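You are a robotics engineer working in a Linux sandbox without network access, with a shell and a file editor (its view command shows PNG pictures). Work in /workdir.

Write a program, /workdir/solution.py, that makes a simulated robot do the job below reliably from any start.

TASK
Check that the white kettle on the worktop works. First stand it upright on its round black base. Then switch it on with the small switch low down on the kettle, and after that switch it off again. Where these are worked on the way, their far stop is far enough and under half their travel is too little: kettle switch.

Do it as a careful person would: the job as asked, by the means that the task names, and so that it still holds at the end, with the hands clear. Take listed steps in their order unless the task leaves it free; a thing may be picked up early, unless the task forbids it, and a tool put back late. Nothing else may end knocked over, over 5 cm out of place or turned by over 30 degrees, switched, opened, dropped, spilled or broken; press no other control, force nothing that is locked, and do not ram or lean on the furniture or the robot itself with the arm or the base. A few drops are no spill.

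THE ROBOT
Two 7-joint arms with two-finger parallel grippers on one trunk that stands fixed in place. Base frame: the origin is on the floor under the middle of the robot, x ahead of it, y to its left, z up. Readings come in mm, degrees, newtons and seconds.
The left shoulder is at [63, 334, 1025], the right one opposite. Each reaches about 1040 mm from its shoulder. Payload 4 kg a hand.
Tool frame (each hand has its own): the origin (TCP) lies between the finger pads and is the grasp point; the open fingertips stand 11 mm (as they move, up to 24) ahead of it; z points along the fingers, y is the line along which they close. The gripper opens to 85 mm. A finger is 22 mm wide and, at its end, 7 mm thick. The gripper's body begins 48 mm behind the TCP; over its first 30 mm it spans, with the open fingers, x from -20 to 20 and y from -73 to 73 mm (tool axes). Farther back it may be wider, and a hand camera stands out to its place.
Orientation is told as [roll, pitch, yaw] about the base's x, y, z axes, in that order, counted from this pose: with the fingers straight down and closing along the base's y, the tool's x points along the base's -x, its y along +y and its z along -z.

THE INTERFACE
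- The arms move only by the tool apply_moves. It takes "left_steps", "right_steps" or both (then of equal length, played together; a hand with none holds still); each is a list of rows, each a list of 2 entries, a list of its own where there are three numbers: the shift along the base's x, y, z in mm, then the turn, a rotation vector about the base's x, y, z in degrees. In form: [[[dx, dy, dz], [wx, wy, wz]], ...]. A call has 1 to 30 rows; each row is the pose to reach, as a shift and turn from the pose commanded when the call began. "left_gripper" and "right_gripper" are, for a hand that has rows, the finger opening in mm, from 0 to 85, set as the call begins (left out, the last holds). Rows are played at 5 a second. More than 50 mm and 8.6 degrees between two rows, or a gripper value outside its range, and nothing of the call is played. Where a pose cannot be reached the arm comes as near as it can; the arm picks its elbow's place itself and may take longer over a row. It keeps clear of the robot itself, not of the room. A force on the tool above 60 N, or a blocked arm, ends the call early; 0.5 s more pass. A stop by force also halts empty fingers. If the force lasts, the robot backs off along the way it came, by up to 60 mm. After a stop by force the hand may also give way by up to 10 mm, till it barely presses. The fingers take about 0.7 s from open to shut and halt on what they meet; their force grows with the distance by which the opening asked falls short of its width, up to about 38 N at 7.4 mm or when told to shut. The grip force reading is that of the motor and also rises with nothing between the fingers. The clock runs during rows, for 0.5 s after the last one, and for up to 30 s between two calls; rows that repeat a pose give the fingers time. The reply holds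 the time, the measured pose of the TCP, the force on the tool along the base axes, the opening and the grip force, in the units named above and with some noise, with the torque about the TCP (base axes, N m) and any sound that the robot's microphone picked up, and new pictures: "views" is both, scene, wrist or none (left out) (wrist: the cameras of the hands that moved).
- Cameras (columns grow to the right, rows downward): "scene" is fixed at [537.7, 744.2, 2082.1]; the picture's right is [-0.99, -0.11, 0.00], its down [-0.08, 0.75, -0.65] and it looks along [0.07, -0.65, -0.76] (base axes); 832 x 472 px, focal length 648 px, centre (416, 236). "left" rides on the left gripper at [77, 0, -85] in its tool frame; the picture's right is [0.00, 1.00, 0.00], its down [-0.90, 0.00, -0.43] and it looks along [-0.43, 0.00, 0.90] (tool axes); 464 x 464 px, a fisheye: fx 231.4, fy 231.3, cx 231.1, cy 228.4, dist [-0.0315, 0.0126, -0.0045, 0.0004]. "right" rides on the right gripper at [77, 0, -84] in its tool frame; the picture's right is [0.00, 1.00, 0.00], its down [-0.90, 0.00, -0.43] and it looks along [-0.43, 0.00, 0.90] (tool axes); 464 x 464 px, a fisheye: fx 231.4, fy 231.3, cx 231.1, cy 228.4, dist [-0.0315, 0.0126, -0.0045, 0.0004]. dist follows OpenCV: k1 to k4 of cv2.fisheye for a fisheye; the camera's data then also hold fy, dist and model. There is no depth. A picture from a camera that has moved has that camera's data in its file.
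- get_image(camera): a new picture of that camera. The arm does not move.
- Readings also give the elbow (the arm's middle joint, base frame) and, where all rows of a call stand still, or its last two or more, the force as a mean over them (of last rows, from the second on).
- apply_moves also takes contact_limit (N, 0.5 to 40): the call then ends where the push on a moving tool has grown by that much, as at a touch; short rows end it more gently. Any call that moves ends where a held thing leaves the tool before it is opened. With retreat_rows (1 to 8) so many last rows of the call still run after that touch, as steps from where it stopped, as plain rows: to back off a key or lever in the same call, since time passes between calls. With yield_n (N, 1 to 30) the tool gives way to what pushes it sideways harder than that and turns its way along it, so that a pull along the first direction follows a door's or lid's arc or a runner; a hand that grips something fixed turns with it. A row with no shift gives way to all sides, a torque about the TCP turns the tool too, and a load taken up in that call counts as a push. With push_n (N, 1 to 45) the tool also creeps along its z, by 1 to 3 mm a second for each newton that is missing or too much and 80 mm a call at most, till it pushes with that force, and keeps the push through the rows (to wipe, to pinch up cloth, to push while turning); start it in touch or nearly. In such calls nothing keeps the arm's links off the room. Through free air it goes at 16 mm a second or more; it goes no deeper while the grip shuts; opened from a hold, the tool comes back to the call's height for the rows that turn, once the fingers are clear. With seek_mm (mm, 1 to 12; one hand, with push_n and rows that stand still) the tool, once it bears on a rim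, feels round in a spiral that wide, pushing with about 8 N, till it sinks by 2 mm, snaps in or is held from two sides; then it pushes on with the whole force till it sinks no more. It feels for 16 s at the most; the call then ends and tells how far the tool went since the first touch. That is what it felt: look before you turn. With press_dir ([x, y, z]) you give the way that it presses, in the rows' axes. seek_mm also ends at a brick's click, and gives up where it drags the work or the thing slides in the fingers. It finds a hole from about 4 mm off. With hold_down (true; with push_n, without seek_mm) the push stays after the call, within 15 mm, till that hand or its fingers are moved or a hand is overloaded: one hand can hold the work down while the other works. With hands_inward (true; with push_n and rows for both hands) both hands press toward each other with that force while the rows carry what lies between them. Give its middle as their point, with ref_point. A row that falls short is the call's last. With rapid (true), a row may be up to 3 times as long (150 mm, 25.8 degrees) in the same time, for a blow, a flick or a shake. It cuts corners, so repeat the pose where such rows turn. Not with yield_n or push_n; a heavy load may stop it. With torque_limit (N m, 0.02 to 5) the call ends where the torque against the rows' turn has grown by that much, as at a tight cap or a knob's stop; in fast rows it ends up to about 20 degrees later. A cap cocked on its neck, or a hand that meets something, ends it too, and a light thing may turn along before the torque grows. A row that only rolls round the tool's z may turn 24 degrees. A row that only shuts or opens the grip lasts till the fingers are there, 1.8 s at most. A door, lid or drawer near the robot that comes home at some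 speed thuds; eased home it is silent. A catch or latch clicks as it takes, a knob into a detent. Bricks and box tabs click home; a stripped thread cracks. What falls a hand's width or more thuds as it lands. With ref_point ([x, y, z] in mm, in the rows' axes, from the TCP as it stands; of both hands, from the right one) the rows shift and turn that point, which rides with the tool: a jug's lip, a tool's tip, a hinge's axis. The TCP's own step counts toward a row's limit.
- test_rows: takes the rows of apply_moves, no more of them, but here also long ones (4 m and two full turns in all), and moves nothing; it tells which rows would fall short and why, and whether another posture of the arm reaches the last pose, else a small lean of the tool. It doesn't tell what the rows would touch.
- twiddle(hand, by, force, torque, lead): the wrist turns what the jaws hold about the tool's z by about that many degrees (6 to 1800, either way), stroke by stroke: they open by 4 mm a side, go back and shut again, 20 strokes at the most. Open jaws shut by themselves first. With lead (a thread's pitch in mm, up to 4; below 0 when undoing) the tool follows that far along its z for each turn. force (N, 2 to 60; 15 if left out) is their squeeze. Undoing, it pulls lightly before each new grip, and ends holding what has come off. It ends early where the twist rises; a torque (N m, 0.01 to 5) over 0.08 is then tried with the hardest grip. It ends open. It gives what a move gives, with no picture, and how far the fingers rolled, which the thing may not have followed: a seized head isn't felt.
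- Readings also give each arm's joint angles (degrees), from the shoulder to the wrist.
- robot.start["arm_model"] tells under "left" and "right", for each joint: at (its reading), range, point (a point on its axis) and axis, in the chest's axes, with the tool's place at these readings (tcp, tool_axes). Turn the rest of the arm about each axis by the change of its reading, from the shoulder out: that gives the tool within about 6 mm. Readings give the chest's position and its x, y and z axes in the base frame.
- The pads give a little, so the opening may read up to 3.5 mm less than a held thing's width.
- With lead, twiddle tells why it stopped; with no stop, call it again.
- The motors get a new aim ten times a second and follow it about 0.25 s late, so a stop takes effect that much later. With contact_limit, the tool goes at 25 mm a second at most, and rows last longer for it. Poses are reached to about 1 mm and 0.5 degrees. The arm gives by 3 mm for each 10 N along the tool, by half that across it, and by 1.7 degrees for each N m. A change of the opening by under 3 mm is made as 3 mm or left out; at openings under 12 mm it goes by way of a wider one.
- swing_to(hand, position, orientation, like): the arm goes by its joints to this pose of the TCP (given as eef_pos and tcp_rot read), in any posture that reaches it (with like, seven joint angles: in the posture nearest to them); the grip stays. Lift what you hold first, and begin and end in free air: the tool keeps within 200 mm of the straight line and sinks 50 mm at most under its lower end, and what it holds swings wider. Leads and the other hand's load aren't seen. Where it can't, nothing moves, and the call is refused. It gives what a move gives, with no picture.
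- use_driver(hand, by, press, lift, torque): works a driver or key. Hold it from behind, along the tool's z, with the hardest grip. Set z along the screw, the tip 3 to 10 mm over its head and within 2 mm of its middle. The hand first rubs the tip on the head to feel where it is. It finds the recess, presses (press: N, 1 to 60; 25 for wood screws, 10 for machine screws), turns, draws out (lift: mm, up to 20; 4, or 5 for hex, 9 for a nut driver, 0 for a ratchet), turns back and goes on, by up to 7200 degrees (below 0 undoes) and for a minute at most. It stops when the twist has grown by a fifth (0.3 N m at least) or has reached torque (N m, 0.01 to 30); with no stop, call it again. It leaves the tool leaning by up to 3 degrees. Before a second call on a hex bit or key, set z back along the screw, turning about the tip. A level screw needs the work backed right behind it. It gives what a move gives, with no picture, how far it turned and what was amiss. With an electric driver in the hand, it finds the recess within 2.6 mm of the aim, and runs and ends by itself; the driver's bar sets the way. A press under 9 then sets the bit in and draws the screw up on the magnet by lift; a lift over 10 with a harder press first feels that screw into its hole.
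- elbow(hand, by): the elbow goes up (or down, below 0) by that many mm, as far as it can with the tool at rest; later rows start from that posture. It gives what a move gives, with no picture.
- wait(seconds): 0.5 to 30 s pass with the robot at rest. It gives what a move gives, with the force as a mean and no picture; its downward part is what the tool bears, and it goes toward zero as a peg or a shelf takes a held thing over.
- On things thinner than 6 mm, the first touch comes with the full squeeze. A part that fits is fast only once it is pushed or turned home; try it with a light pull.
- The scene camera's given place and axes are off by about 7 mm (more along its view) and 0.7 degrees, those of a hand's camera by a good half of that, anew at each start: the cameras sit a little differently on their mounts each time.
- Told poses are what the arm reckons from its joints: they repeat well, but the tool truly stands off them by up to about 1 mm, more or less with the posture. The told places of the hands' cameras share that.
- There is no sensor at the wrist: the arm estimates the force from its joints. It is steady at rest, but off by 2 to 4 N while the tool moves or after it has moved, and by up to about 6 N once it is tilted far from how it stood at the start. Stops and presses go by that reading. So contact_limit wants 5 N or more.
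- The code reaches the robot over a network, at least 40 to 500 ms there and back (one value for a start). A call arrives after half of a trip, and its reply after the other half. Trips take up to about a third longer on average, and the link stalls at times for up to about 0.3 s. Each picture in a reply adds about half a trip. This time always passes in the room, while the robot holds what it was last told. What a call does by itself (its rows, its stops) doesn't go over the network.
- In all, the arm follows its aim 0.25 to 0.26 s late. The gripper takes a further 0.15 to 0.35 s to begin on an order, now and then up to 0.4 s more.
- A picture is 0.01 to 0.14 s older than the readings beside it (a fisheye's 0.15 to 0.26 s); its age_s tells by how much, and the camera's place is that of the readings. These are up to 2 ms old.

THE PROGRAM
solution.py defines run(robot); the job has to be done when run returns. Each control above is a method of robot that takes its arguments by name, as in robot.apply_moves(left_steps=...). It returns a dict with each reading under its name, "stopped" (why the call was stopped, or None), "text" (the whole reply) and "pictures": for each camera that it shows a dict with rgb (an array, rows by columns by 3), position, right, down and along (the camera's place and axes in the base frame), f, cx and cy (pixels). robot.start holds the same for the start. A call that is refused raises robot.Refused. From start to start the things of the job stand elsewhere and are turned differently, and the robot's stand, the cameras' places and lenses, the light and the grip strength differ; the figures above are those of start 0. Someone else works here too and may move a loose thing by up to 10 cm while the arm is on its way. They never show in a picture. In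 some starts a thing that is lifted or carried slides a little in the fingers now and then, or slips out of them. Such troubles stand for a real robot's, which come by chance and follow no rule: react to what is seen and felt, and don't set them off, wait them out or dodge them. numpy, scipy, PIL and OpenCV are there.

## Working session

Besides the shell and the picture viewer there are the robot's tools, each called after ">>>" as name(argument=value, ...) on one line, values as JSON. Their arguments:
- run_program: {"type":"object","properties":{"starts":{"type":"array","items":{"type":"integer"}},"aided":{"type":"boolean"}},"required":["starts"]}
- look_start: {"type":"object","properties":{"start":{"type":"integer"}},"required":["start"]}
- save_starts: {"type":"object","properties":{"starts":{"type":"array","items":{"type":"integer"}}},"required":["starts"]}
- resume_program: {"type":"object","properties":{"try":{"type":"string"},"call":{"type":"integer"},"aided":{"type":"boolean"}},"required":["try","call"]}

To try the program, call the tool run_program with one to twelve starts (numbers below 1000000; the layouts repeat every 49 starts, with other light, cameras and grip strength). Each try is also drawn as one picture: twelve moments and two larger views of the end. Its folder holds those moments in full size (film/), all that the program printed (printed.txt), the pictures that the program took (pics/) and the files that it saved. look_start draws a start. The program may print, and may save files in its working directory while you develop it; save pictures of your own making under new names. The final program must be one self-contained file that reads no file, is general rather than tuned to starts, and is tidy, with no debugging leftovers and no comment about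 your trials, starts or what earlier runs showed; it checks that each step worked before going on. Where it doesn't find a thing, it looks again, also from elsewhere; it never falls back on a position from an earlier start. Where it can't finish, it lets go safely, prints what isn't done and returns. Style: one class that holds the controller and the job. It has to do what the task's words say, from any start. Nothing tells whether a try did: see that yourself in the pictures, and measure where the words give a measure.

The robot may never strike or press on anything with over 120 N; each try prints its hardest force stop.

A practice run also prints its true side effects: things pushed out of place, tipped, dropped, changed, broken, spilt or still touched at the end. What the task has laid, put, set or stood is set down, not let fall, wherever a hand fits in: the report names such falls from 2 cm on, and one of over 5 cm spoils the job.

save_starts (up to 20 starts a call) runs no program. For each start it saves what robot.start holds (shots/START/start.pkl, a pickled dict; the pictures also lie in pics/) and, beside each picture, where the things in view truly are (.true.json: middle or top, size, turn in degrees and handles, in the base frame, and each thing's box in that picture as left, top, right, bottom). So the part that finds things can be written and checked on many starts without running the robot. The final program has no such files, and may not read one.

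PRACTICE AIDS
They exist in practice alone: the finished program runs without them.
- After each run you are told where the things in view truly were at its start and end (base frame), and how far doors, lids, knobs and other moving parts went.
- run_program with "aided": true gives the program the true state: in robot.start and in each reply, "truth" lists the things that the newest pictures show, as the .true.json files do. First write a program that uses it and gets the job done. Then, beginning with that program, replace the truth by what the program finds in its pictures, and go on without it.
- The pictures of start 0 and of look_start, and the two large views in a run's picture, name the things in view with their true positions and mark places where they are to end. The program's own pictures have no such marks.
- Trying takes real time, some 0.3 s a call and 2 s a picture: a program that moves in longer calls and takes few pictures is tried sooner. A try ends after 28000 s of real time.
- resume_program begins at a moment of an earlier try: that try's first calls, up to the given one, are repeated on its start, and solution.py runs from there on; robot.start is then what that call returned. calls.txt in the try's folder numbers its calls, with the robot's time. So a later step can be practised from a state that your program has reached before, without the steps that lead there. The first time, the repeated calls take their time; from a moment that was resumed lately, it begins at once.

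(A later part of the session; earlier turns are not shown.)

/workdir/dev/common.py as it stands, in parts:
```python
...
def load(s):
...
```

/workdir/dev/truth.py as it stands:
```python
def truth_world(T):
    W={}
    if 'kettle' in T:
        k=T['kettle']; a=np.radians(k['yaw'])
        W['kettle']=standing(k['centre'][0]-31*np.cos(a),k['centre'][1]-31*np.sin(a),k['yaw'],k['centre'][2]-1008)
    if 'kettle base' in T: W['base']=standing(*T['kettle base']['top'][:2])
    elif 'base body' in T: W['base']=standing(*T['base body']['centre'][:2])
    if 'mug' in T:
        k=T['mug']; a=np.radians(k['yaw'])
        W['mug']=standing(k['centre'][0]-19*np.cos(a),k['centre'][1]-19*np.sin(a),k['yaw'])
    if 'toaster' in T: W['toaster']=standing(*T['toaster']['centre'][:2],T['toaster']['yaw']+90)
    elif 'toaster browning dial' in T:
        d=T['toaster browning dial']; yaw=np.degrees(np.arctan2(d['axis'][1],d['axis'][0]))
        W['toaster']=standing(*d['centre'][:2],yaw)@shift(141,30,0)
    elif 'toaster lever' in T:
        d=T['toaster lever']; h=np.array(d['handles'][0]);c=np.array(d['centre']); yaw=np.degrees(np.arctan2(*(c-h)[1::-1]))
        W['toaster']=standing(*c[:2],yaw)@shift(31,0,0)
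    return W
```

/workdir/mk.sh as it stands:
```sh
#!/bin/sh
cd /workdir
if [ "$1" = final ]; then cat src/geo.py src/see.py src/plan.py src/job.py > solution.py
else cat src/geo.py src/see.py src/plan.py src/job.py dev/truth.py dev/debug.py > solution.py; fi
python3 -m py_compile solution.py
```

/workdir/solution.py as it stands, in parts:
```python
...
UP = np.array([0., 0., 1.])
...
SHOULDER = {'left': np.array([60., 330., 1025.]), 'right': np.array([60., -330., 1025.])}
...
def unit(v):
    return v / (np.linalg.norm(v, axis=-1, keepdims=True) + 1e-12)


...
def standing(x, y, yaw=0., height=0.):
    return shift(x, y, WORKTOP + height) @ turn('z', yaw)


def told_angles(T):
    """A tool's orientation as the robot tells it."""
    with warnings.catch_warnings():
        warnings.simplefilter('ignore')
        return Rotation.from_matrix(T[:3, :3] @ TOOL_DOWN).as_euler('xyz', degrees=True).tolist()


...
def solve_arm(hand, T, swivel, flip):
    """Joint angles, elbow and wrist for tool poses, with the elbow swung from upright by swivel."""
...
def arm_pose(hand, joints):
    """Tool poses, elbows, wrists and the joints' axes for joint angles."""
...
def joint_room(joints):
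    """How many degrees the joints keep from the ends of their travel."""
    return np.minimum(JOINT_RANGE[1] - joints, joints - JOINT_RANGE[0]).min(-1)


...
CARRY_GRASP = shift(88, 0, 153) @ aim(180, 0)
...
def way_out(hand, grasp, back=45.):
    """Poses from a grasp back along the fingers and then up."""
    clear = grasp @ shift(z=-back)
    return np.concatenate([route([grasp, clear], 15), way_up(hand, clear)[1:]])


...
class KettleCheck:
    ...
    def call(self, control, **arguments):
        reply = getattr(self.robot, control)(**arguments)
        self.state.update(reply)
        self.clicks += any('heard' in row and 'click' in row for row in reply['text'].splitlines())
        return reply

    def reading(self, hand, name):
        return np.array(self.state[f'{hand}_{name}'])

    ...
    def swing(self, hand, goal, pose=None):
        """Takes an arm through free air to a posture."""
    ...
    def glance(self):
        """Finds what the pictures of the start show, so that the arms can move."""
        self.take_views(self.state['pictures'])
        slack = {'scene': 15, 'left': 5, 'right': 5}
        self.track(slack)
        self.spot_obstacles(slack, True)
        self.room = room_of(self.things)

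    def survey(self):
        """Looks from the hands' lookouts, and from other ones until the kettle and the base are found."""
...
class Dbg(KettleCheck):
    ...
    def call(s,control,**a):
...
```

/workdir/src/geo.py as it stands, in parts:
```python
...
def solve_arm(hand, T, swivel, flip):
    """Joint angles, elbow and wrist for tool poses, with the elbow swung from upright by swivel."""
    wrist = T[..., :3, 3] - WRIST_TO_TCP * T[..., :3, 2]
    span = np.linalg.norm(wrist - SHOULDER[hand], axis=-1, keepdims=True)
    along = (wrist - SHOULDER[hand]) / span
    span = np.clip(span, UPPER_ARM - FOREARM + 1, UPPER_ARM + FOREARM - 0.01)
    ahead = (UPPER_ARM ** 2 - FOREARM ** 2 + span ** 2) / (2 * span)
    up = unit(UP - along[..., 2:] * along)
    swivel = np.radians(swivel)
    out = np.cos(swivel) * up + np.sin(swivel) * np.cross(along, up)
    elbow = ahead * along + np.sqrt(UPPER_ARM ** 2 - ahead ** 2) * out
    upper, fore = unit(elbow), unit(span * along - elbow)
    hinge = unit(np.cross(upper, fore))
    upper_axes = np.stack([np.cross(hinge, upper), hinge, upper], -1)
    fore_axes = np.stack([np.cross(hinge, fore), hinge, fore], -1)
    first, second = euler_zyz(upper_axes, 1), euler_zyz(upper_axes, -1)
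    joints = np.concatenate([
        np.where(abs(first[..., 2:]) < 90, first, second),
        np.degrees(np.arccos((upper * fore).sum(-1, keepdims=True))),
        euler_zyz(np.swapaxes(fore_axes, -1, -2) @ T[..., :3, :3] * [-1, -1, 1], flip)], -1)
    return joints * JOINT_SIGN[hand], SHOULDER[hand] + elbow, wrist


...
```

```bash
cd /workdir && cut -c1-200 runs/017_start6/log.txt | grep -v spot | sed -n '12,75p'
```

```text
  61.6   apply r 3 [ 623 -179 1089] F [-0.9, -0.9, -0.7] g 23.6 q [ -6  31  -2  69 -40  78  92]  
  70.7   apply r 30 [ 566  -26 1088] F [1.3, 2.9, -2.7] g 23.6 q [ 66  37  32  63  21  78 -83]  
  72.5   apply r 3 [ 580  -11 1089] F [1.5, 2.0, -1.2] g 23.6 q [ 61  47  33  43  16  93 -87]  
  74.7   apply r 3 [ 580  -11 1091] F [1.4, 0.5, -0.6] g 50.0 q [ 62  47  33  44  16  93 -88]  
  84.4   apply r 9 [ 518  -19 1290] F [1.3, 1.7, -1.8] g 50.0 q [ 69  34  37  33  22 103 -88]  
  84.4 LOOK4 k q0.92 [640.9 -84.2 909.9] y130 t0.3 err[ 1.  -1.5 -0.1 -0.4] ; b q0.85 [ 877.1 -105.1  910.2] y0 t0.3 err[ 1.1 -0.1  0.2  0. ] tt0 0.1s
  84.4 PLAN left carry to 140 n11 [-46.  35. -81. 133.  31. -63.  20.]
  98.2   swing r 0 [ 482 -285 1282] F [-0.9, 1.0, -3.6] g 50.0 q [  3  -1  12  72 -20  85  32] ('like', array([ -6,  -1,   3,  72, -21,  85,  33])) 
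 100.0   swing r 0 [ 469 -290 1290] F [2.2, 0.9, -0.4] g 50.0 q [ -9  -4   3  76 -24  83  44]  
 102.3   apply r 3 [ 470 -290 1290] F [2.1, 1.1, -0.2] g 85.2 q [ -9  -4   3  76 -24  83  44]  
 109.1   swing l 0 [ 617  316 1055] F [-2.3, -1.0, -1.4] g 85.2 q [-48  16 -50 120   1  -4  45]  
 109.1 REFUSED swing_to it found no way there; nothing moved left [-46.  35. -81. 133.  31. -63.  20.] from [array([-48.,  16., -50., 120.,   1.,  -4.,  45.]), array([ -9.,  -4.,   3.,  76., -24.,  83
 115.5   swing l 0 [ 422   96 1412] F [-1.4, -0.2, -2.4] g 85.2 q [-38  21 -68 135  29 -97  54]  
 118.3   swing l 0 [ 504   52 1290] F [-0.8, 0.4, -2.7] g 85.2 q [-43  37 -78 131  33 -62  21]  
 118.3 LOOK5 k q0.90 [639.7 -83.8 909.6] y129 t0.1 err[-0.2 -1.  -0.4 -0.6] ; b q0.83 [ 876.5 -104.9  910.1] y0 t0.5 err[0.5 0.1 0.1 0. ] tt0 0.1s
 131.5   apply l 9 [ 554   19 1062] F [-2.6, 3.0, -2.0] g 50.4 q [-25  52 -56 132  29 -58  29]  
 131.5 LOOK6 k q0.90 [639.6 -83.2 910. ] y129 t0.2 err[-0.3 -0.5  0.  -0.6] ; b q0.86 [ 876.5 -104.3  910.1] y0 t0.4 err[0.5 0.7 0.1 0. ] tt0 0.1s
 136.7   apply l 3 [ 584  -14 1063] F [-1.5, 0.8, -1.2] g 50.4 q [-20  53 -57 125  25 -54  30]  
 138.9   apply l 3 [ 584  -14 1063] F [-1.6, 0.9, -1.1] g 22.8 q [-20  53 -57 125  25 -54  30]  
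 141.7   apply l 5 [ 587  -16 1101] F [-0.7, 1.2, -17.7] g 22.8 q [-22  47 -60 123  23 -48  26]  
 141.7 LOOK7 k q0.83 [640.4 -81.3 945.6] y129 t1.3 err[-0.2  1.8 -0.4  0.2] ; b q0.84 [ 876.7 -104.5  910.2] y0 t0.4 err[0.7 0.5 0.2 0. ] tt1 0.1s
 148.5   apply l 13 [ 719  -35 1102] F [-2.4, 0.3, -15.8] g 22.8 q [-13  54 -54 102  21 -41  26]  
 148.5 LOOK8 k q0.89 [783.1 -97.7 948.1] y136 t0.5 err[ 1.8 -0.2  0.1 -0. ] ; b q0.74 [ 877.3 -105.   909.8] y0 t0.5 err[ 1.3 -0.  -0.2  0. ] tt0 0.1s
 154.4   apply l 8 [ 810  -48 1102] F [-2.4, -0.6, -15.4] g 22.8 q [ -7  59 -50  84  20 -32  24]  
 154.4 LOOK9 k q0.89 [ 876.8 -104.1  947.1] y140 t0.2 err[ 1.1  0.8  0.1 -0.1] ; b q0.87 [ 876.9 -104.5  910. ] y-0 t1.1 err[0.9 0.5 0.  0. ] tt0 0.1s
 159.8   apply l 21 [ 809  -47 1086] F [-0.3, 0.5, -7.4] g 22.8 q [ -7  61 -50  84  22 -35  24]  stopped in row 9 (left hand): the force on the tool changed by as much as was asked; the commanded pose
 163.2   apply l 3 [ 809  -47 1082] F [-2.7, 0.7, -2.9] g 49.6 q [ -6  61 -50  84  22 -35  25]  
 174.6   apply l 11 [ 736    0 1290] F [-1.5, 0.0, -2.7] g 49.6 q [-17  44 -59  94  23 -41  20]  
 174.6 LOOK10 k q0.91 [ 877.6 -104.8  930.4] y140 t3.4 err[ 0.8  6.1 -0.6 -0.4] ; b q0.86 [ 877.  -104.3  909.7] y0 t1.4 err[ 1.   0.7 -0.3  0. ] tt3 0.2s
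 174.6 PLAN left carry to 140 n3 [-24.  60. -89.  93.  -2. -31.  70.]
 181.2   swing l 0 [ 739   -8 1290] F [-2.2, -0.8, -3.7] g 49.6 q [-16  42 -58  92  23 -35  20] ('like', array([-24,  60, -89,  93,  -2, -31,  70])) 
 181.2 LOOK11 k q0.91 [ 877.4 -104.8  930.4] y140 t3.3 err[ 0.6  6.1 -0.6 -0.4] ; b q0.86 [ 876.8 -104.3  909.6] y0 t1.4 err[ 0.8  0.7 -0.4  0. ] tt3 0.1s
 193.1   apply l 8 [ 776  -28 1088] F [-3.0, 0.8, -0.9] g 49.6 q [ -9  54 -48  92  21 -35  23]  
 193.1 LOOK12 k q0.90 [ 877.1 -104.6  930.6] y140 t3.3 err[ 0.3  6.3 -0.4 -0.3] ; b q0.86 [ 876.4 -104.1  909.8] y0 t1.6 err[ 0.4  0.9 -0.2  0. ] tt3 0.1s
 198.6   apply l 3 [ 810  -56 1086] F [-1.8, 1.4, -1.8] g 49.6 q [ -4  57 -46  83  20 -31  24]  
 200.8   apply l 3 [ 810  -56 1087] F [-1.4, 2.0, -1.5] g 22.8 q [ -4  57 -46  83  20 -31  24]  
 202.4   apply l 3 [ 810  -48 1093] F [-0.8, -0.2, -13.6] g 22.4 q [ -6  58 -49  83  20 -29  23]  
 202.4 SETBACK RuntimeError: the kettle did not get where it was sent
 205.4   apply l 21 [ 809  -47 1089] F [-2.8, 2.2, -8.7] g 22.4 q [ -6  59 -49  84  21 -32  24]  stopped in row 10 (left hand): the force on the tool changed by as much as was asked; the commanded pos
 208.0   apply l 3 [ 809  -48 1089] F [-3.1, 1.0, -1.5] g 50.4 q [ -6  59 -49  84  21 -32  23]  
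 219.1   apply l 10 [ 738    0 1289] F [-0.8, 1.2, -1.4] g 50.4 q [-17  44 -59  93  24 -39  19]  
 224.7   swing l 0 [ 664  276 1197] F [-1.2, 0.0, -1.6] g 50.4 q [-18  14 -20  79 -13  48  44]  
 228.0   swing l 0 [ 470  290 1290] F [-1.2, 0.4, -0.8] g 50.4 q [-21   0  -4  72 -30  90  56]  
 230.2   apply l 3 [ 470  290 1290] F [-1.1, 0.7, -0.4] g 85.2 q [-21   0  -4  72 -30  90  56]  
 232.0   swing r 0 [ 470 -290 1290] F [0.9, 0.9, -2.4] g 85.2 q [ -8  -6   0  78 -19  79  32]  
 232.0 LOOK13 k q0.90 [874.1 -99.9 930.4] y139 t3.4 err[ 0.7  5.4 -1.6 -0.3] ; b q0.89 [ 876.5 -104.4  909.8] y0 t1.0 err[ 0.5  0.6 -0.2  0. ] tt4 0.2s
 232.0 PLAN left turn 40 lean 0 [ 21.  28.   0.  51. -20.  45.  30.]
 242.1   swing l 0 [ 744  -10 1290] F [-1.1, -1.0, 0.3] g 85.2 q [ 20  28  -1  51 -19  45  29]  
 242.1 LOOK14 k q0.91 [873.6 -99.6 931. ] y139 t3.5 err[ 0.2  5.8 -1.  -0.4] ; b q0.89 [ 876.4 -104.5  909.7] y0 t1.2 err[ 0.4  0.5 -0.3  0. ] tt4 0.1s
 251.8   apply l 7 [ 777  -26 1143] F [-1.7, 2.3, 0.6] g 50.4 q [ 21  39  -1  51 -18  45  29]  
 251.8 LOOK15 k q0.90 [873.1 -99.5 931. ] y139 t3.5 err[-0.3  5.8 -1.  -0.4] ; b q0.83 [ 876.  -104.2  909.8] y0 t1.3 err[-0.   0.8 -0.2  0. ] tt4 0.1s
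 257.1   apply l 3 [ 802  -48 1114] F [-1.7, -0.2, 0.5] g 50.4 q [ 22  45   0  45 -17  46  28]  
 259.3   apply l 3 [ 802  -47 1114] F [-1.8, -0.3, 0.4] g 23.6 q [ 22  45   0  45 -17  46  28]  
 262.7   apply l 11 [ 786 -106 1113] F [-3.2, -2.9, -1.0] g 23.6 q [ 47  58  34  21  -2  65 -34]  
 265.0   apply l 3 [ 785 -105 1114] F [-0.2, 0.1, -1.7] g 50.4 q [ 47  58  34  20  -2  66 -35]  
 274.0   apply l 8 [ 722  -87 1291] F [0.2, 0.1, -0.3] g 50.4 q [ 54  43  39  26   0  67 -35]  
 274.0 LOOK16 k q0.93 [ 879.4 -103.2  930.5] y177 t3.5 err[0.5 6.4 0.5 0.1] ; b q0.87 [ 876.6 -104.   909.5] y0 t1.0 err[ 0.6  1.  -0.5  0. ] tt4 0.2s
 274.0 PLAN right carry to -160 n5 [ -9.  40. -67. 106. -30. -86.  51.]
 284.2   swing l 0 [ 470  290 1290] F [0.3, -0.4, -0.9] g 50.4 q [ -8  -1   9  72 -30  89  56] ('like', array([-16,  -1,   0,  73, -30,  89,  56])) 
 286.4   apply l 3 [ 470  290 1290] F [0.3, -0.4, -0.8] g 85.2 q [ -8  -1   9  72 -30  89  56]  
 286.4 REFUSED swing_to it found no way there; nothing moved right [ -9.  40. -67. 106. -30. -86.  51.] from [array([ -8.,  -1.,   9.,  72., -30.,  89.,  56.]), array([ -8.,  -6.,  -0.,  78., -19.,  7
 286.4 REFUSED swing_to it found no way there; nothing moved right [-53.  17. -74.  82. -31. -19.  25.] from [array([ -8.,  -1.,   9.,  72., -30.,  89.,  56.]), array([ -8.,  -6.,  -0.,  78., -19.,  7
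 286.4 REFUSED swing_to it found no way there; nothing moved right [-31.  -9. -55.  89. -30. -37.  39.] from [array([ -8.,  -1.,   9.,  72., -30.,  89.,  56.]), array([ -8.,  -6.,  -0.,  78., -19.,  7
 286.4 REFUSED swing_to it found no way there; nothing moved right [ -4.  17. -49. 107. -32. -87.  42.] from [array([ -8.,  -1.,   9.,  72., -30.,  89.,  56.]), array([ -8.,  -6.,  -0.,  78., -19.,  7
```

View /workdir/out/bases.png

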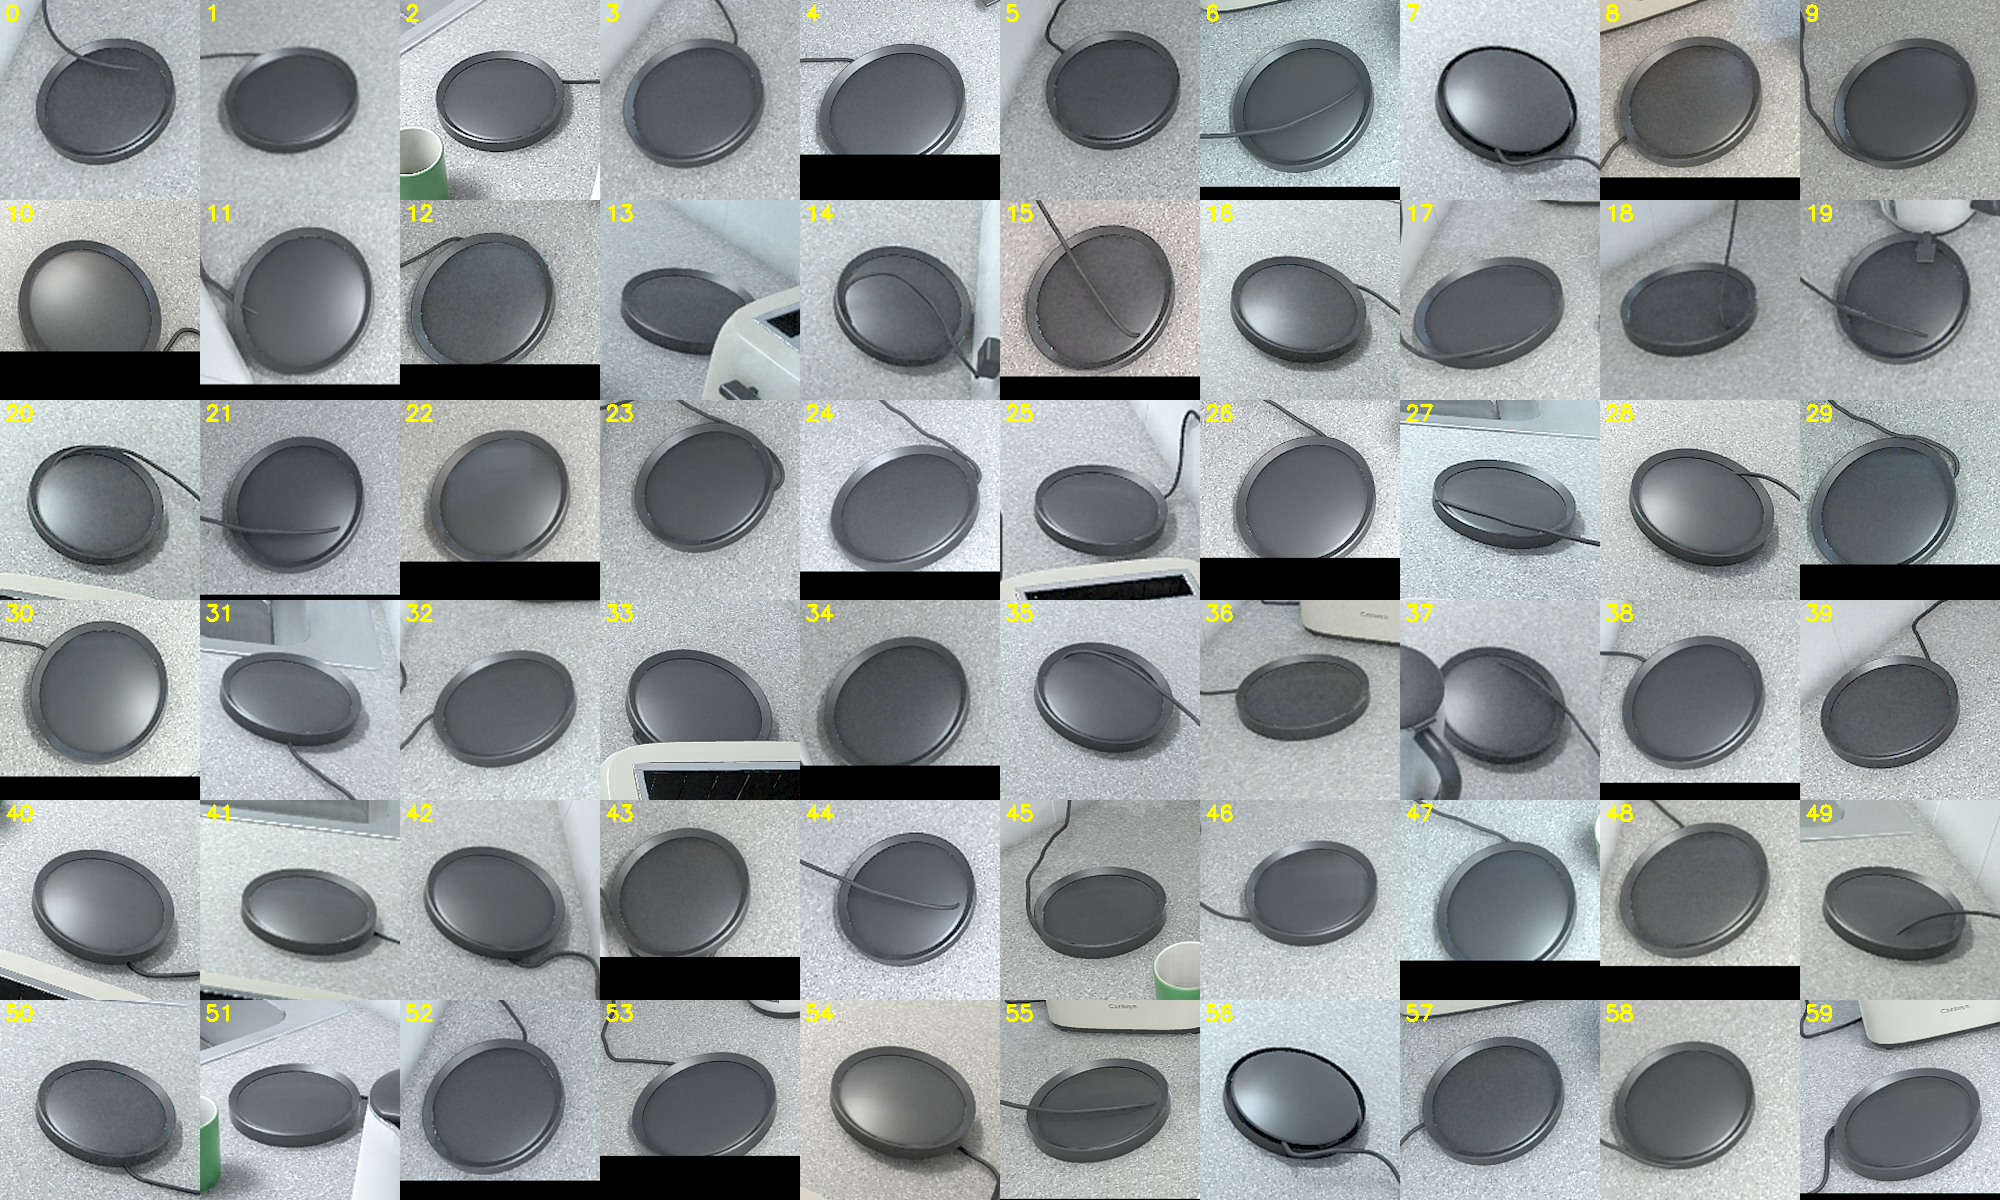

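```bash
cd /workdir && cat dev/rt.py dev/mont.py dev/common.py; sed -n 1,40p dev/vt.py; ls runs/017_start6 runs/017_start6/pics | head -30
```

```text
exec(open('/workdir/dev/vt.py').read())
for f in ('src/plan.py','src/job.py'): exec(compile(open('/workdir/'+f).read(),f,'exec'))
np.set_printoptions(suppress=True,precision=2,linewidth=200)
def shots(run): return pickle.load(open(f'/workdir/runs/{run}/shots.pkl','rb'))
def jobat(sh):
    class R: pass
    r=R(); r.start={**sh['state'],'pictures':sh['pictures']}; j=KettleCheck(r)
    j.things=dict(sh['things']); j.calibration=sh['cal']; j.switch=sh['switch']; j.holder=sh['holder']; j.in_hand=sh['in_hand']; j.room=sh['room']
    j.take_views(sh['pictures']); return j
def dip(T): return -np.degrees(np.arcsin(T[2,2]))
import sys,cv2,numpy as np
def mont(files,cols,scale,out,labels=None):
    ims=[]
    for i,f in enumerate(files):
        im=cv2.imread(f) if isinstance(f,str) else f
        im=cv2.resize(im,None,fx=scale,fy=scale,interpolation=cv2.INTER_AREA if scale<1 else cv2.INTER_CUBIC)
        cv2.putText(im,str(labels[i]) if labels else str(i),(5,20),0,0.7,(0,255,255),2)
        ims.append(im)
    h=max(i.shape[0] for i in ims);w=max(i.shape[1] for i in ims)
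    rows=(len(ims)+cols-1)//cols
    M=np.zeros((rows*h,cols*w,3),np.uint8)
    for i,im in enumerate(ims): M[i//cols*h:i//cols*h+im.shape[0],i%cols*w:i%cols*w+im.shape[1]]=im
    cv2.imwrite(out,M)
if __name__=='__main__':
    for k in range(3):
        ss=list(range(1+k*16,min(17+k*16,50)))
        mont([f'shots/{s}/pics/000_scene.png' for s in ss],4,0.6,f'out/m{k}.png',ss)
import json,pickle,numpy as np,os,cv2,sys
sys.path.insert(0,'/workdir/dev')
from mont import mont
def load(s):
    d=pickle.load(open(f'/workdir/shots/{s}/start.pkl','rb'))
    T={}
    for c in ('left','right','scene'):
        for t in json.load(open(f'/workdir/shots/{s}/pics/000_{c}.true.json'))['things']:
            n=t['name']
            if n=='kettle base' and 'top' not in t: n='base body'
            T[n]=t
    return d,T
def proj(c,P):
    P=np.asarray(P,float)-np.array(c['position'])
    x=P@np.array(c['right']);y=P@np.array(c['down']);z=P@np.array(c['along'])
    if c.get('model')=='fisheye':
        r=np.hypot(x,y)+1e-9;t=np.arctan2(r,z);k=c['dist']
        td=t*(1+k[0]*t**2+k[1]*t**4+k[2]*t**6+k[3]*t**8)
        return np.stack([c['cx']+c['f']*td*x/r,c['cy']+c['fy']*td*y/r],-1)
    return np.stack([c['cx']+c['f']*x/z,c['cy']+c['f']*y/z],-1)
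def crop(c,P,half_mm,size=240):
    uv=proj(c,P); d=np.linalg.norm(np.array(P)-c['position']); h=half_mm*c['f']/d
    s=size/(2*h)
    M=np.array([[s,0,size/2-s*uv[0]],[0,s,size/2-s*uv[1]]])
    return cv2.warpAffine(c['rgb'][...,::-1].copy(),M,(size,size),flags=cv2.INTER_CUBIC)
def hd(a): a=np.radians(a); return np.array([np.cos(a),np.sin(a),0])
Z=np.array([0,0,1.])
def kpose(T):
    k=T['kettle']; return np.array(k['centre'])-31*hd(k['yaw'])-98*Z,k['yaw']
def rect(c,O,u,v,ur,vr,s=3,grid=20,gam=0.7):
    U,V=np.meshgrid(np.arange(ur[0]*s,ur[1]*s)/s,np.arange(vr[1]*s,vr[0]*s,-1)/s)
    uv=proj(c,O+U[...,None]*u+V[...,None]*v).astype(np.float32)
    im=cv2.remap(c['rgb'][...,::-1].copy(),uv[...,0],uv[...,1],cv2.INTER_CUBIC)
    im=(255*(im/255.)**gam).astype(np.uint8)
    if grid:
        o=im.copy()
        for x in range(-400,400,grid):
            if ur[0]<=x<ur[1]:
                X=int((x-ur[0])*s); cv2.line(o,(X,0),(X,im.shape[0]),(0,0,255),1); cv2.putText(im,str(x),(X,im.shape[0]-4),0,0.35,(0,255,255),1)
            if vr[0]<x<=vr[1]:
                Y=int((vr[1]-x)*s); cv2.line(o,(0,Y),(im.shape[1],Y),(0,0,255),1); cv2.putText(im,str(x),(0,Y),0,0.35,(0,255,255),1)
        im=cv2.addWeighted(im,0.7,o,0.3,0)
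    return im
import sys,time,pickle,json; sys.path.insert(0,'/workdir/dev')
from common import load,mont
warn=__import__('warnings'); warn.filterwarnings('ignore')
for f in ('src/geo.py','src/see.py','dev/truth.py'): exec(compile(open('/workdir/'+f).read(),f,'exec'))
def toolpose(s,h):
    T=np.eye(4); T[:3,3]=s[h+'_eef_pos']; T[:3,:3]=Rotation.from_euler('xyz',s[h+'_tcp_rot'],degrees=True).as_matrix()@TOOL_DOWN; return T
def body(s):
    B=[]
    for h in HANDS:
        T=toolpose(s,h); b=hand_balls(s[h+'_finger_gap']); B.append(np.column_stack([place(T,b[:,:3]),b[:,3]]))
        w=T[:3,3]-WRIST_TO_TCP*T[:3,2]; e=np.array(s[h+'_elbow'])
        P=np.concatenate([np.linspace(w,e,8),np.linspace(e,SHOULDER[h],9),np.linspace(SHOULDER[h],SHOULDER[h]-[0,0,280],6)])
        B.append(np.column_stack([P,np.full(len(P),55)]))
    return np.concatenate(B)
def draw(v,things,switch=0,scale=2):
    im=v['lens']['rgb'][...,::-1].copy(); im[v['free']==0]=(im[v['free']==0]*0.7+[60,0,0]).astype(np.uint8)
    im=cv2.resize(im,None,fx=scale,fy=scale,interpolation=cv2.INTER_CUBIC)
    n,P,N=model_edges(v,things,switch); U=pixels(v,local(v['pose'],P))
    for u,nn in zip(U,N):
        a=(u+.5)*scale-.5; cv2.circle(im,tuple((a*8).round().astype(int)),6,(0,0,255),-1,cv2.LINE_AA,3)
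    return im
def mkviews(items,cal):
    V=[]
    for c,p,r in items:
        v=make_view(c,p,cal['mounts'][CAMERAS.index(c)],body(r))
        if c!='scene' and r[c+'_finger_gap']>84: v['open hand']=toolpose(r,c)
        V.append(v)
    return V
def err(A,B):
    d,w=offset(B,A); return np.r_[d,w].round(1)
runs/017_start6:
calls.txt
film
film.png
log.txt
pics
printed.txt
shots.pkl
solution.py

runs/017_start6/pics:
000_left.json
000_left.png
000_right.json
000_right.png
000_scene.json
000_scene.png
005_scene.json
005_scene.png
006_left.json
006_left.png
007_right.json
007_right.png
011_scene.json
011_scene.png
012_left.json
012_left.png
013_right.json
013_right.png
016_scene.json
```

```bash
cd /workdir && cut -c1-200 runs/017_start0/log.txt | grep -v spot | sed -n '65,125p' | grep -v "swing\|REFUSED"; python3 -c "
import json
for t in json.load(open('shots/6/pics/000_scene.true.json'))['things']: print(t)"; cat start0/pics/000_scene.json | head -c 1500
```

```text
 228.4   apply l 14 [ 865  148 1101] F [-1.1, -3.6, -15.0] g 23.1 q [-32  76 -76  73 110 -12 -38]  
 228.4 LOOK17 k q0.89 [927.7  86.  946.3] y135 t0.3 err[ 0.7 -1.1  0.3  0.3] ; b q0.81 [966.3 114.4 910. ] y0 t0.2 err[ 1.3 -1.6 -0.   0. ] tt1 0.1s
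 231.3   apply l 4 [ 898  170 1102] F [0.6, -2.3, -13.9] g 23.1 q [-31  78 -79  69 108  -8 -33]  
 231.3 LOOK18 k q0.88 [965.4 113.5 946.4] y140 t0.2 err[ 1.7 -1.5  0.4  0.1] ; b q0.82 [966.2 115.1 910. ] y0 t0.6 err[ 1.2 -0.9  0.   0. ] tt1 0.1s
 234.4   apply l 1 [ 900  175 1098] F [0.4, -1.6, -14.7] g 23.1 q [-31  78 -78  68 108  -9 -34]  
 234.4 LOOK19 k q0.88 [967.8 116.9 943.4] y140 t0.4 err[ 2.1 -1.1  0.4  0.3] ; b q0.81 [966.1 115.  910.1] y0 t0.8 err[ 1.1 -1.   0.1  0. ] tt1 0.1s
 236.8   apply l 1 [ 900  174 1097] F [0.7, -2.8, -14.2] g 23.1 q [-31  77 -77  68 108 -10 -36]  
 236.8 LOOK20 k q0.88 [966.3 115.5 941.7] y140 t0.8 err[ 0.5 -1.6 -0.3 -0.1] ; b q0.81 [966.3 115.3 910.2] y0 t0.8 err[ 1.3 -0.7  0.2  0. ] tt1 0.1s
 240.5   apply l 21 [ 899  174 1083] F [-1.8, -0.6, -8.6] g 23.1 q [-31  80 -78  68 102 -12 -26]  stopped in row 9 (left hand): the force on the tool changed by as much as was asked; the commanded pos
 243.7   apply l 3 [ 899  173 1082] F [0.0, -0.4, 0.5] g 49.9 q [-31  82 -79  68 101 -11 -24]  
 254.9   apply l 11 [ 824  209 1292] F [-0.6, -0.2, 1.5] g 49.9 q [-41  69 -90  76  98 -11 -22]  
 254.9 LOOK21 k q0.88 [968.9 111.7 929.7] y138 t2.8 err[ 3.8 -4.6  1.7  0.1] ; b q0.84 [962.8 114.9 910.1] y-0 t0.8 err[-2.2 -1.1  0.1  0. ] tt3 0.1s
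 254.9 PLAN left carry to 140 n3 [-42.  64. -83.  76. 100. -19. -31.]
 261.5 LOOK22 k q0.90 [969.  111.8 929.9] y138 t2.8 err[ 4.  -4.5  1.9  0.2] ; b q0.84 [962.9 115.  910.1] y-0 t0.8 err[-2.1 -1.   0.1  0. ] tt3 0.1s
 272.5   apply l 9 [ 868  208 1076] F [0.5, -1.1, 0.4] g 49.9 q [-36  75 -68  74  99 -20 -31]  
 272.5 LOOK23 k q0.91 [968.2 111.6 930.2] y138 t3.0 err[ 3.1 -4.6  2.2  0.2] ; b q0.83 [962.5 115.2 910.3] y-0 t0.6 err[-2.5 -0.8  0.3  0. ] tt3 0.1s
 276.5   apply l 3 [ 900  178 1080] F [-0.2, -0.3, -0.4] g 49.9 q [-30  75 -65  66 101 -22 -35]  
 278.4   apply l 3 [ 900  178 1079] F [-0.5, -0.8, -0.4] g 23.1 q [-30  75 -65  66 101 -22 -35]  
 279.8   apply l 3 [ 903  170 1094] F [-0.5, -2.2, -13.1] g 23.1 q [-28  69 -60  65 104 -20 -45]  
 279.8 SETBACK RuntimeError: the kettle did not get where it was sent
 283.2   apply l 21 [ 904  173 1078] F [-1.4, 0.5, -2.4] g 23.1 q [-28  73 -63  65 102 -20 -38]  stopped in row 13 (left hand): the force on the tool changed by as much as was asked; the commanded pos
 285.2   apply l 3 [ 904  170 1078] F [0.3, -2.5, -0.5] g 49.9 q [-28  72 -63  65 102 -20 -39]  
 296.6   apply l 12 [ 828  207 1290] F [0.3, -2.3, -0.5] g 49.9 q [-39  60 -75  73  96 -22 -32]  
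 306.0   apply l 3 [ 470  290 1290] F [0.6, 1.3, 0.4] g 85.3 q [ -6  -7  -1  78 -14  77  24]  
 307.3 LOOK24 k q0.93 [971.1 105.7 929. ] y138 t2.9 err[ 3.  -5.5  1.   0.2] ; b q0.90 [965.2 108.3 909.9] y-0 t0.2 err[ 0.2 -7.7 -0.1  0. ] tt3 0.2s
 307.3 PLAN left carry to 140 n3 [-41.  64. -83.  75.  98. -19. -30.]
 324.7 LOOK25 k q0.91 [971.4 106.5 929.8] y138 t2.9 err[ 3.4 -4.7  1.8  0.5] ; b q0.82 [964.5 108.5 910.2] y-0 t0.4 err[-0.5 -7.5  0.2  0. ] tt3 0.1s
 335.7   apply l 9 [ 870  201 1077] F [0.9, -3.4, -1.1] g 49.9 q [-18  57 -20  75  67 -52 -36]  
 335.7 LOOK26 k q0.92 [970.5 106.5 930.4] y138 t3.0 err[ 2.4 -4.7  2.4  0.3] ; b q0.82 [964.5 108.8 910.4] y-0 t0.4 err[-0.5 -7.2  0.4  0. ] tt3 0.1s
 339.6   apply l 3 [ 903  173 1079] F [-0.1, 0.4, -0.5] g 49.9 q [-14  60 -19  66  69 -48 -41]  
 341.6   apply l 3 [ 903  173 1080] F [-0.3, -0.1, -0.3] g 23.1 q [-14  60 -19  67  69 -48 -41]  
 343.0   apply l 3 [ 906  165 1091] F [-0.9, -1.1, -10.7] g 23.1 q [-12  57 -18  65  73 -44 -46]  
 343.0 SETBACK RuntimeError: the kettle did not get where it was sent
 346.6   apply l 21 [ 906  169 1078] F [1.4, -0.9, -3.2] g 23.1 q [-13  59 -19  66  69 -46 -41]  stopped in row 14 (left hand): the force on the tool changed by as much as was asked; the commanded pos
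 348.6   apply l 3 [ 906  168 1078] F [0.8, -1.9, -0.3] g 49.9 q [-13  60 -19  66  69 -46 -40]  
 360.1   apply l 12 [ 831  205 1290] F [1.1, -1.3, -0.7] g 49.9 q [-20  42 -22  74  66 -53 -38]  
 370.6   apply l 3 [ 470  290 1290] F [-0.6, -0.2, -0.4] g 84.8 q [ -6  -7  -1  78 -15  77  24]  
 371.9 LOOK27 k q0.92 [974.7 101.  929.5] y138 t3.2 err[ 2.7 -5.3  1.5 -0.2] ; b q0.89 [965.9 105.2 909.8] y-0 t0.3 err[  0.9 -10.8  -0.2   0. ] tt3 0.2s
 371.9 PLAN left turn 15 lean 0 [ -5.  39.  -0.  36. -46.  60.  57.]
 380.6 LOOK28 k q0.92 [974.1 101.4 930.1] y138 t3.1 err[ 2.1 -4.9  2.1 -0.1] ; b q0.88 [965.5 105.2 910. ] y-0 t0.2 err[  0.5 -10.8  -0.    0. ] tt3 0.1s
 389.4   apply l 7 [ 873  199 1132] F [-0.7, -0.6, 0.4] g 49.9 q [ -4  50  -1  36 -42  60  55]  
 389.4 LOOK29 k q0.92 [973.9 101.2 930.3] y138 t3.1 err[ 1.9 -5.1  2.3 -0.1] ; b q0.85 [964.9 105.2 910.1] y-0 t0.4 err[ -0.1 -10.8   0.1   0. ] tt3 0.1s
 393.5   apply l 3 [ 900  174 1104] F [-0.8, -1.9, -0.5] g 49.9 q [ -1  56   0  30 -41  59  53]  
 395.5   apply l 3 [ 900  174 1104] F [0.1, -2.0, -0.3] g 23.7 q [ -1  56   0  29 -41  59  53]  
 397.4   apply l 4 [ 882  155 1106] F [-2.5, 2.8, 1.8] g 23.7 q [  8  44   7  51 -38  39  41]  
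 399.3   apply l 3 [ 883  153 1105] F [-1.0, -0.1, 0.4] g 49.9 q [  8  45   7  51 -38  39  41]  
 408.4   apply l 9 [ 816  178 1290] F [-0.1, -1.8, -2.1] g 49.9 q [  6  27   6  58 -40  40  44]  
 408.4 LOOK30 k q0.90 [968.9 103.4 930. ] y153 t2.7 err[ 2.3 -3.5  2.  -0.4] ; b q0.85 [967.  103.6 910.2] y-0 t0.4 err[  2.  -12.4   0.2   0. ] tt3 0.2s
 408.4 PLAN left carry to 160 n3 [-39.  62. -87.  92.  14. -30.  53.]
{'name': 'kettle', 'centre': [634.0, -116.0, 1008.0], 'size': [219.0, 156.0, 196.0], 'yaw': -101.0, 'tilt': 0, 'foot_top_z': [910.0, 1106.0], 'handles': [[617.0, -208.0, 1023.0]], 'box': [347, 208, 457, 400]}
{'name': 'kettle base', 'top': [876.0, -105.0, 927.0], 'size': [20.0, 20.0], 'yaw': 18.0}
{'name': 'kettle switch', 'centre': [535.0, -122.0, 932.0], 'handles': [[530.0, -123.0, 936.0]], 'moves': 'turns', 'axis': [0.33, -0.94, 0.0], 'pivot': [572.0, -109.0, 932.0], 'now': -0.0, 'shut_open': [0.0, 14.0], 'box': [450, 289, 471, 310]}
{'name': 'kettle lid', 'centre': [640.0, -89.0, 1109.0], 'handles': [[642.0, -73.0, 1132.0]], 'moves': 'turns', 'axis': [0.98, -0.19, 0.0], 'pivot': [629.0, -146.0, 1109.0], 'now': -0.0, 'shut_open': [0.0, 82.0], 'box': [350, 229, 447, 308]}
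{'name': 'mug', 'centre': [681.0, 154.0, 957.0], 'size': [116.0, 78.0, 95.0], 'yaw': 154.0, 'tilt': 0, 'foot_top_z': [910.0, 1005.0], 'handles': [[633.0, 177.0, 965.0]], 'box': [402, 462, 450, 472]}
{"position": [537.7, 744.2, 2082.1], "right": [-0.994, -0.109, 0.0], "down": [-0.0824, 0.7513, -0.6548], "along": [0.0714, -0.6509, -0.7558], "f": 648.4, "cx": 416.0, "cy": 236.0, "age_s": 0.099}
```

```bash
cd /workdir && cat > dev/exp10.py <<'EOF'

def swivel_of(h,q):
    T,e,w,_=arm_pose(h,q); along=unit(w-SHOULDER[h]); up=unit(UP-along[2]*along); o=e-SHOULDER[h]
    return np.degrees(np.arctan2(o@np.cross(along,up),o@up))
def run(robot):
    d=Dbg(robot); d.glance(); d.survey(); h='left'
    for yaw,xy in ((90,(554,-187)),(150,(700,0))):
        T=way_out(h,standing(*xy,yaw)@CARRY_GRASP)[-1]
        J=lambda s,f: solve_arm(h,T,s,f)[0]
        f=max((1,-1),key=lambda f: joint_room(J(-40,f))-0.01*abs(J(-40,f)[4:]).sum())
        d.swing(h,J(-20,f),T); print('start',round(swivel_of(h,d.reading(h,'joint angles'))))
        for s in (-40,-60,-60,-80,-50,-30,0,20,40,60,-10):
            t=d.state['time']
            try: d.call('swing_to',hand=h,position=T[:3,3].tolist(),orientation=told_angles(T),like=J(s,f).tolist())
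            except robot.Refused as e: print(s,'refused',J(s,f).round()); continue
            q=d.reading(h,'joint angles'); print(s,'->',round(swivel_of(h,q)),J(s,f).round().astype(int),q.round().astype(int),round(d.state['time']-t,1))
        for s in (-30,-60,-80,-40,-20):
            z=solve_arm(h,T,s,f)[1][2]; t=d.state['time']
            r=d.call('elbow',hand=h,by=float(z-d.reading(h,'elbow')[2]))
            print('elbow',s,'->',round(swivel_of(h,d.reading(h,'joint angles'))),round(d.state['time']-t,1),[l for l in r['text'].split('\n') if not l.startswith(('left_','right_','time','chest','taken'))])
EOF
./mk.sh && cat dev/exp10.py >> solution.py
```

```text
(no output)
```

>>> run_program(starts=[0])

```text
start 0: the program ran to its end; ended at 140 s after 43 calls; force stops 0; side effects: none; picture: runs/018_start0/film.png
truly, at the start (base frame, mm): kettle middle [560.0, -219.0, 1008.0], turned -79.0 degrees; kettle base top [965.0, 116.0, 927.0], turned 54.0 degrees; kettle switch middle [470.0, -261.0, 932.0], turned to -0.0 degrees (shut 0.0, open 14.0); kettle lid middle [555.0, -191.0, 1109.0], turned to -0.0 degrees (shut 0.0, open 82.0); mug middle [633.0, 105.0, 957.0], turned 155.0 degrees; toaster browning dial middle [678.0, -421.0, 948.0], turned to 100.0 degrees (shut 0.0, open 250.0)
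truly, at the end (base frame, mm): kettle middle [560.0, -219.0, 1008.0], turned -79.0 degrees; kettle base top [965.0, 116.0, 927.0], turned 54.0 degrees; kettle switch middle [470.0, -261.0, 932.0], turned to -0.0 degrees (shut 0.0, open 14.0); kettle lid middle [555.0, -191.0, 1109.0], turned to -0.0 degrees (shut 0.0, open 82.0); mug middle [633.0, 105.0, 957.0], turned 155.0 degrees; toaster browning dial middle [678.0, -421.0, 948.0], turned to 100.0 degrees (shut 0.0, open 250.0); toaster lever middle [790.0, -401.0, 1036.0], slid to -0.0 (shut 0.0, open 76.0)
truly, parts that move: kettle switch turns from 0 (shut) to 14 (open) degrees: -0 at the start, -0 to -0 on the way, -0 at the end; kettle lid turns from 0 (shut) to 82 (open) degrees: -0 at the start, -0 to -0 on the way, -0 at the end; toaster browning dial turns from 0 (shut) to 250 (open) degrees: 100 at the start, 100 to 100 on the way, 100 at the end; toaster lever slides from 0 (shut) to 76 (open) mm: -0 at the start, -0 to -0 on the way, -0 at the end; tap spout turns from 0 (shut) to 60 (open) degrees: 0 at the start, 0 to 0 on the way, 0 at the end
start -21
-40 -> -39 [-31  42 -63  95  99 -61 -38] [-29  42 -60  94 100 -62 -38] 2.1
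-60 -> -57 [-36  54 -82  95 114 -45 -44] [-34  53 -78  94 113 -47 -43] 1.7
-60 -> -57 [-36  54 -82  95 114 -45 -44] [-34  53 -78  94 113 -47 -43] 0.9
-80 -> -34 [144 -66  83  95 138 -31 -60] [149 -39 125  97  96 -68 -36] 10.0
-50 -> -49 [-35  48 -73  95 106 -53 -40] [-33  48 -70  94 106 -54 -40] 9.6
-30 -> -30 [-26  37 -51  95  93 -69 -37] [-24  38 -49  94  94 -70 -37] 1.9
0 -> -1 [  6  28   0  95  77 -94 -39] [  4  28  -2  95  78 -93 -39] 3.1
20 -> 17 [  29   32   36   95   65 -110  -44] [  27   31   32   96   67 -108  -44] 2.4
40 -> 25 [  43   42   63   95   49 -124  -55] [  35   33   45   96   62 -114  -47] 1.6
60 -> 22 [  48   54   82   95   27 -134  -72] [  32   32   40   96   63 -112  -46] 1.1
-10 -> -11 [ -7  29 -19  95  83 -86 -37] [ -7  30 -20  95  83 -85 -37] 3.6
elbow -30 -> -27 1.9 []
elbow -60 -> -58 2.1 []
elbow -80 -> -80 1.9 []
elbow -40 -> -40 2.6 []
elbow -20 -> -20 1.8 []
start -20
-40 -> -38 [-38  34 -84 138   1 -79  38] [-35  34 -79 136   3 -79  36] 1.9
-60 -> -19 [143 -49  83 138  -3 -80  58] [148 -19 119 140   9 -81  14] 10.0
-60 -> -22 [143 -49  83 138  -3 -80  58] [146 -20 115 140   8 -80  17] 1.2
-80 -> -25 [147 -63  72 138  -6 -81  78] [144 -23 111 140   7 -80  20] 1.2
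-50 -> -19 [142 -41  89 138  -1 -79  48] [148 -19 120 140   9 -81  14] 1.4
-30 -> -31 [-35  26 -75 138   3 -80  28] [-33  29 -73 136   5 -80  28] 9.5
0 -> -1 [ 22  11   0 138   7 -82  -3] [ 19  11  -3 138   8 -82  -2] 4.1
20 -> 16 [ 73  19  62 138   9 -85 -23] [ 71  16  59 139  11 -84 -19] 3.6
40 -> 34 [ 82  34  84 138  10 -89 -42] [ 84  28  84 140  13 -88 -38] 2.0
60 -> 24 [-98 -49 -83 138  10 -92 -62] [-108  -22 -112  137   14  -86  -29] 9.9
-10 -> -11 [-11  14 -40 138   6 -81   7] [-11  15 -39 137   7 -82   8] 5.3
elbow -30 -> -29 2.1 []
elbow -60 -> -60 2.2 []
elbow -80 -> -78 1.9 []
elbow -40 -> -39 2.5 []
elbow -20 -> -22 1.7 []
```

```bash
cd /workdir && python3 - <<'EOF'
s=open('src/geo.py').read()
s=s.replace("np.where(abs(first[..., 2:]) < 90, first, second),","np.where((abs(first[..., 2:]) < 130) | (first[..., 1:2] > 35), first, second),")
open('src/geo.py','w').write(s)
EOF
M=2 python3 dev/why.py 13 23 33 34 42; python3 - <<'EOF'
import pickle,numpy as np
W=pickle.load(open('/workdir/dev/worlds.pkl','rb'))
print([ (s,*W[s]['base'][:2,3].round().astype(int).tolist()) for s in range(49)])
EOF
```

```text
13 {'kettle': ([578.0, 26.0], -66), 'base': ([889.0, 53.0], 0), 'mug': ([594.0, 224.0], 165), 'toaster': ([854.0, -237.0], 5)}
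        70  80  90 100 110 120 130 140 150 160 170 180 190 200 210 220 230 240 250 260 270 280 290
K l      c   c   c   c   c  12   j   .   .   .   j  w0   l   l   5   l   l   j   .   .   .   .   .
K r      .   .   .   .   .   .   j   l   5   l   l   l  w0   j   .   .   j  10   6  38  51  25   l
B l      .   .   .   .  w0  22  42  22  12  22  37   7  13  20  w2   .   .   .   .   .   .   .   .
B r      .   .   .   .   .   .   .   .   .  w0   9   5  14  27  28  33   l   l   l   .   .   .   .
sw       .   .   .   .   .   .   .   .   .   . l26 l55 l46 l32   . l32 r47 l55 l55 l55 r46 r39   .
23 {'kettle': ([617.0, -114.0], 109), 'base': ([990.0, -76.0], 0), 'mug': ([697.0, 131.0], 153), 'toaster': ([855.0, -375.0], -5)}
        70  80  90 100 110 120 130 140 150 160 170 180 190 200 210 220 230 240 250 260 270 280 290
K l     w0   c  52  45  30  18   9   5   7  13  12  16  12  11   4   .   .   .   .   .   .   .   .
K r      .   .   .   .   j   5   9  12  16   6  w0   j   .   .   .   j  10  24  39  51   c   c   j
B l      .   .   .   .   .   .  w0  w0  w0  w0  w0  w0  w0   .   .   .   .   .   .   .   .   .   .
B r      .   .   .   .   .   .   .   .   .  w0  w0   6   4  w3   c   l   l   .   .   .   .   .   .
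sw       .   .   .   .   .   .   .   .   .   .   .   .   .   . l 4 l40 r54 r55 r55 r55 r10   .   .
33 {'kettle': ([616.0, 3.0], 98), 'base': ([946.0, 17.0], 0), 'mug': ([652.0, 227.0], 166), 'toaster': ([870.0, -270.0], 0)}
        70  80  90 100 110 120 130 140 150 160 170 180 190 200 210 220 230 240 250 260 270 280 290
K l     w3   c   c   c  32  18   5   j   j   j  w3  w3  14  13   8   8  w2   .   .   .   .   .   .
K r      .   .   .   .   .   .  w1   8   8  13  16   4   4   j   j   j   5  17  31  47  46   c   l
B l      .   .   .   .   .  w0   6  11  11  11  18  18   8  w0   .   .   .   .   .   .   .   .   .
B r      .   .   .   .   .   .   .   .   .  w0  w0  11  13   6  12   l   l   l   .   .   .   .   .
sw       .   .   .   .   .   .   .   .   .   .   .   . l41 l33 l33 l43 l55 l55 l55 r55 r45   .   .
34 {'kettle': ([619.0, -35.0], -142), 'base': ([1004.0, -44.0], 0), 'mug': ([672.0, 163.0], 154), 'toaster': ([834.0, -340.0], -5)}
        70  80  90 100 110 120 130 140 150 160 170 180 190 200 210 220 230 240 250 260 270 280 290
K l     w3   c   c   c  26  17   6   j   j   j   7  11  17  14   9   7   .   .   .   .   .   .   .
K r      .   .   .   .   .   .   5  10   8  12   6  w0   j   j   .   j   6  19  34  49   c   l   l
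B l      .   .   .   .   .   .  w0  w0  w0  w0  w0  w0  w0   .   .   .   .   .   .   .   .   .   .
B r      .   .   .   .   .   .   .   .   .  w0  w0  w0  w0  w0   l   l   l   .   .   .   .   .   .
sw       .   .   .   .   .   .   .   .   .   .   .   .   . l21   . l33 l47 r55 r55 r50   .   .   .
42 {'kettle': ([542.0, -33.0], -10), 'base': ([957.0, 167.0], 0), 'mug': ([604.0, 206.0], 165), 'toaster': ([865.0, -255.0], 5)}
        70  80  90 100 110 120 130 140 150 160 170 180 190 200 210 220 230 240 250 260 270 280 290
K l      c   c   c   c  17   j   .   .   .   j   l   l   l   l   l   l   j   .   .   .   .   .   .
K r      .   .   .   .   .   j   l   l   l   l   l   l   j   .   .   .   .   6  20  33  47  25   9
B l      .   .   .   .   .  w0   4  24  33  30  11  13  33  23  w2  w0   .   .   .   .   .   .   .
B r      .   .   .   .   .   .   .   .   .   .   .  w0  w0  w0  w0  w0   l   l   .   .   .   .   .
sw       .   .   .   .   .   .   .   .   .   .   .   . l48 l55 l55 l39 l31 l32 l43 l55 r47 r42   .
[(0, 965, 116), (1, 881, 202), (2, 788, 312), (3, 948, 93), (4, 877, 229), (5, 956, 131), (6, 876, -105), (7, 904, 51), (8, 856, -42), (9, 894, 185), (10, 890, 54), (11, 962, 124), (12, 921, 44), (13, 889, 53), (14, 658, 789), (15, 905, 189), (16, 851, 163), (17, 978, -95), (18, 936, 244), (19, 804, 244), (20, 876, 52), (21, 898, 51), (22, 928, 211), (23, 990, -76), (24, 887, 201), (25, 961, 72), (26, 837, 249), (27, 898, 173), (28, 925, 196), (29, 948, 151), (30, 928, 336), (31, 895, 372), (32, 960, -5), (33, 946, 17), (34, 1004, -44), (35, 918, 132), (36, 941, -114), (37, 868, 198), (38, 959, 237), (39, 944, 191), (40, 827, -19), (41, 849, 194), (42, 957, 167), (43, 853, 227), (44, 847, 238), (45, 834, -26), (46, 864, 23), (47, 793, 311), (48, 982, 140)]
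```

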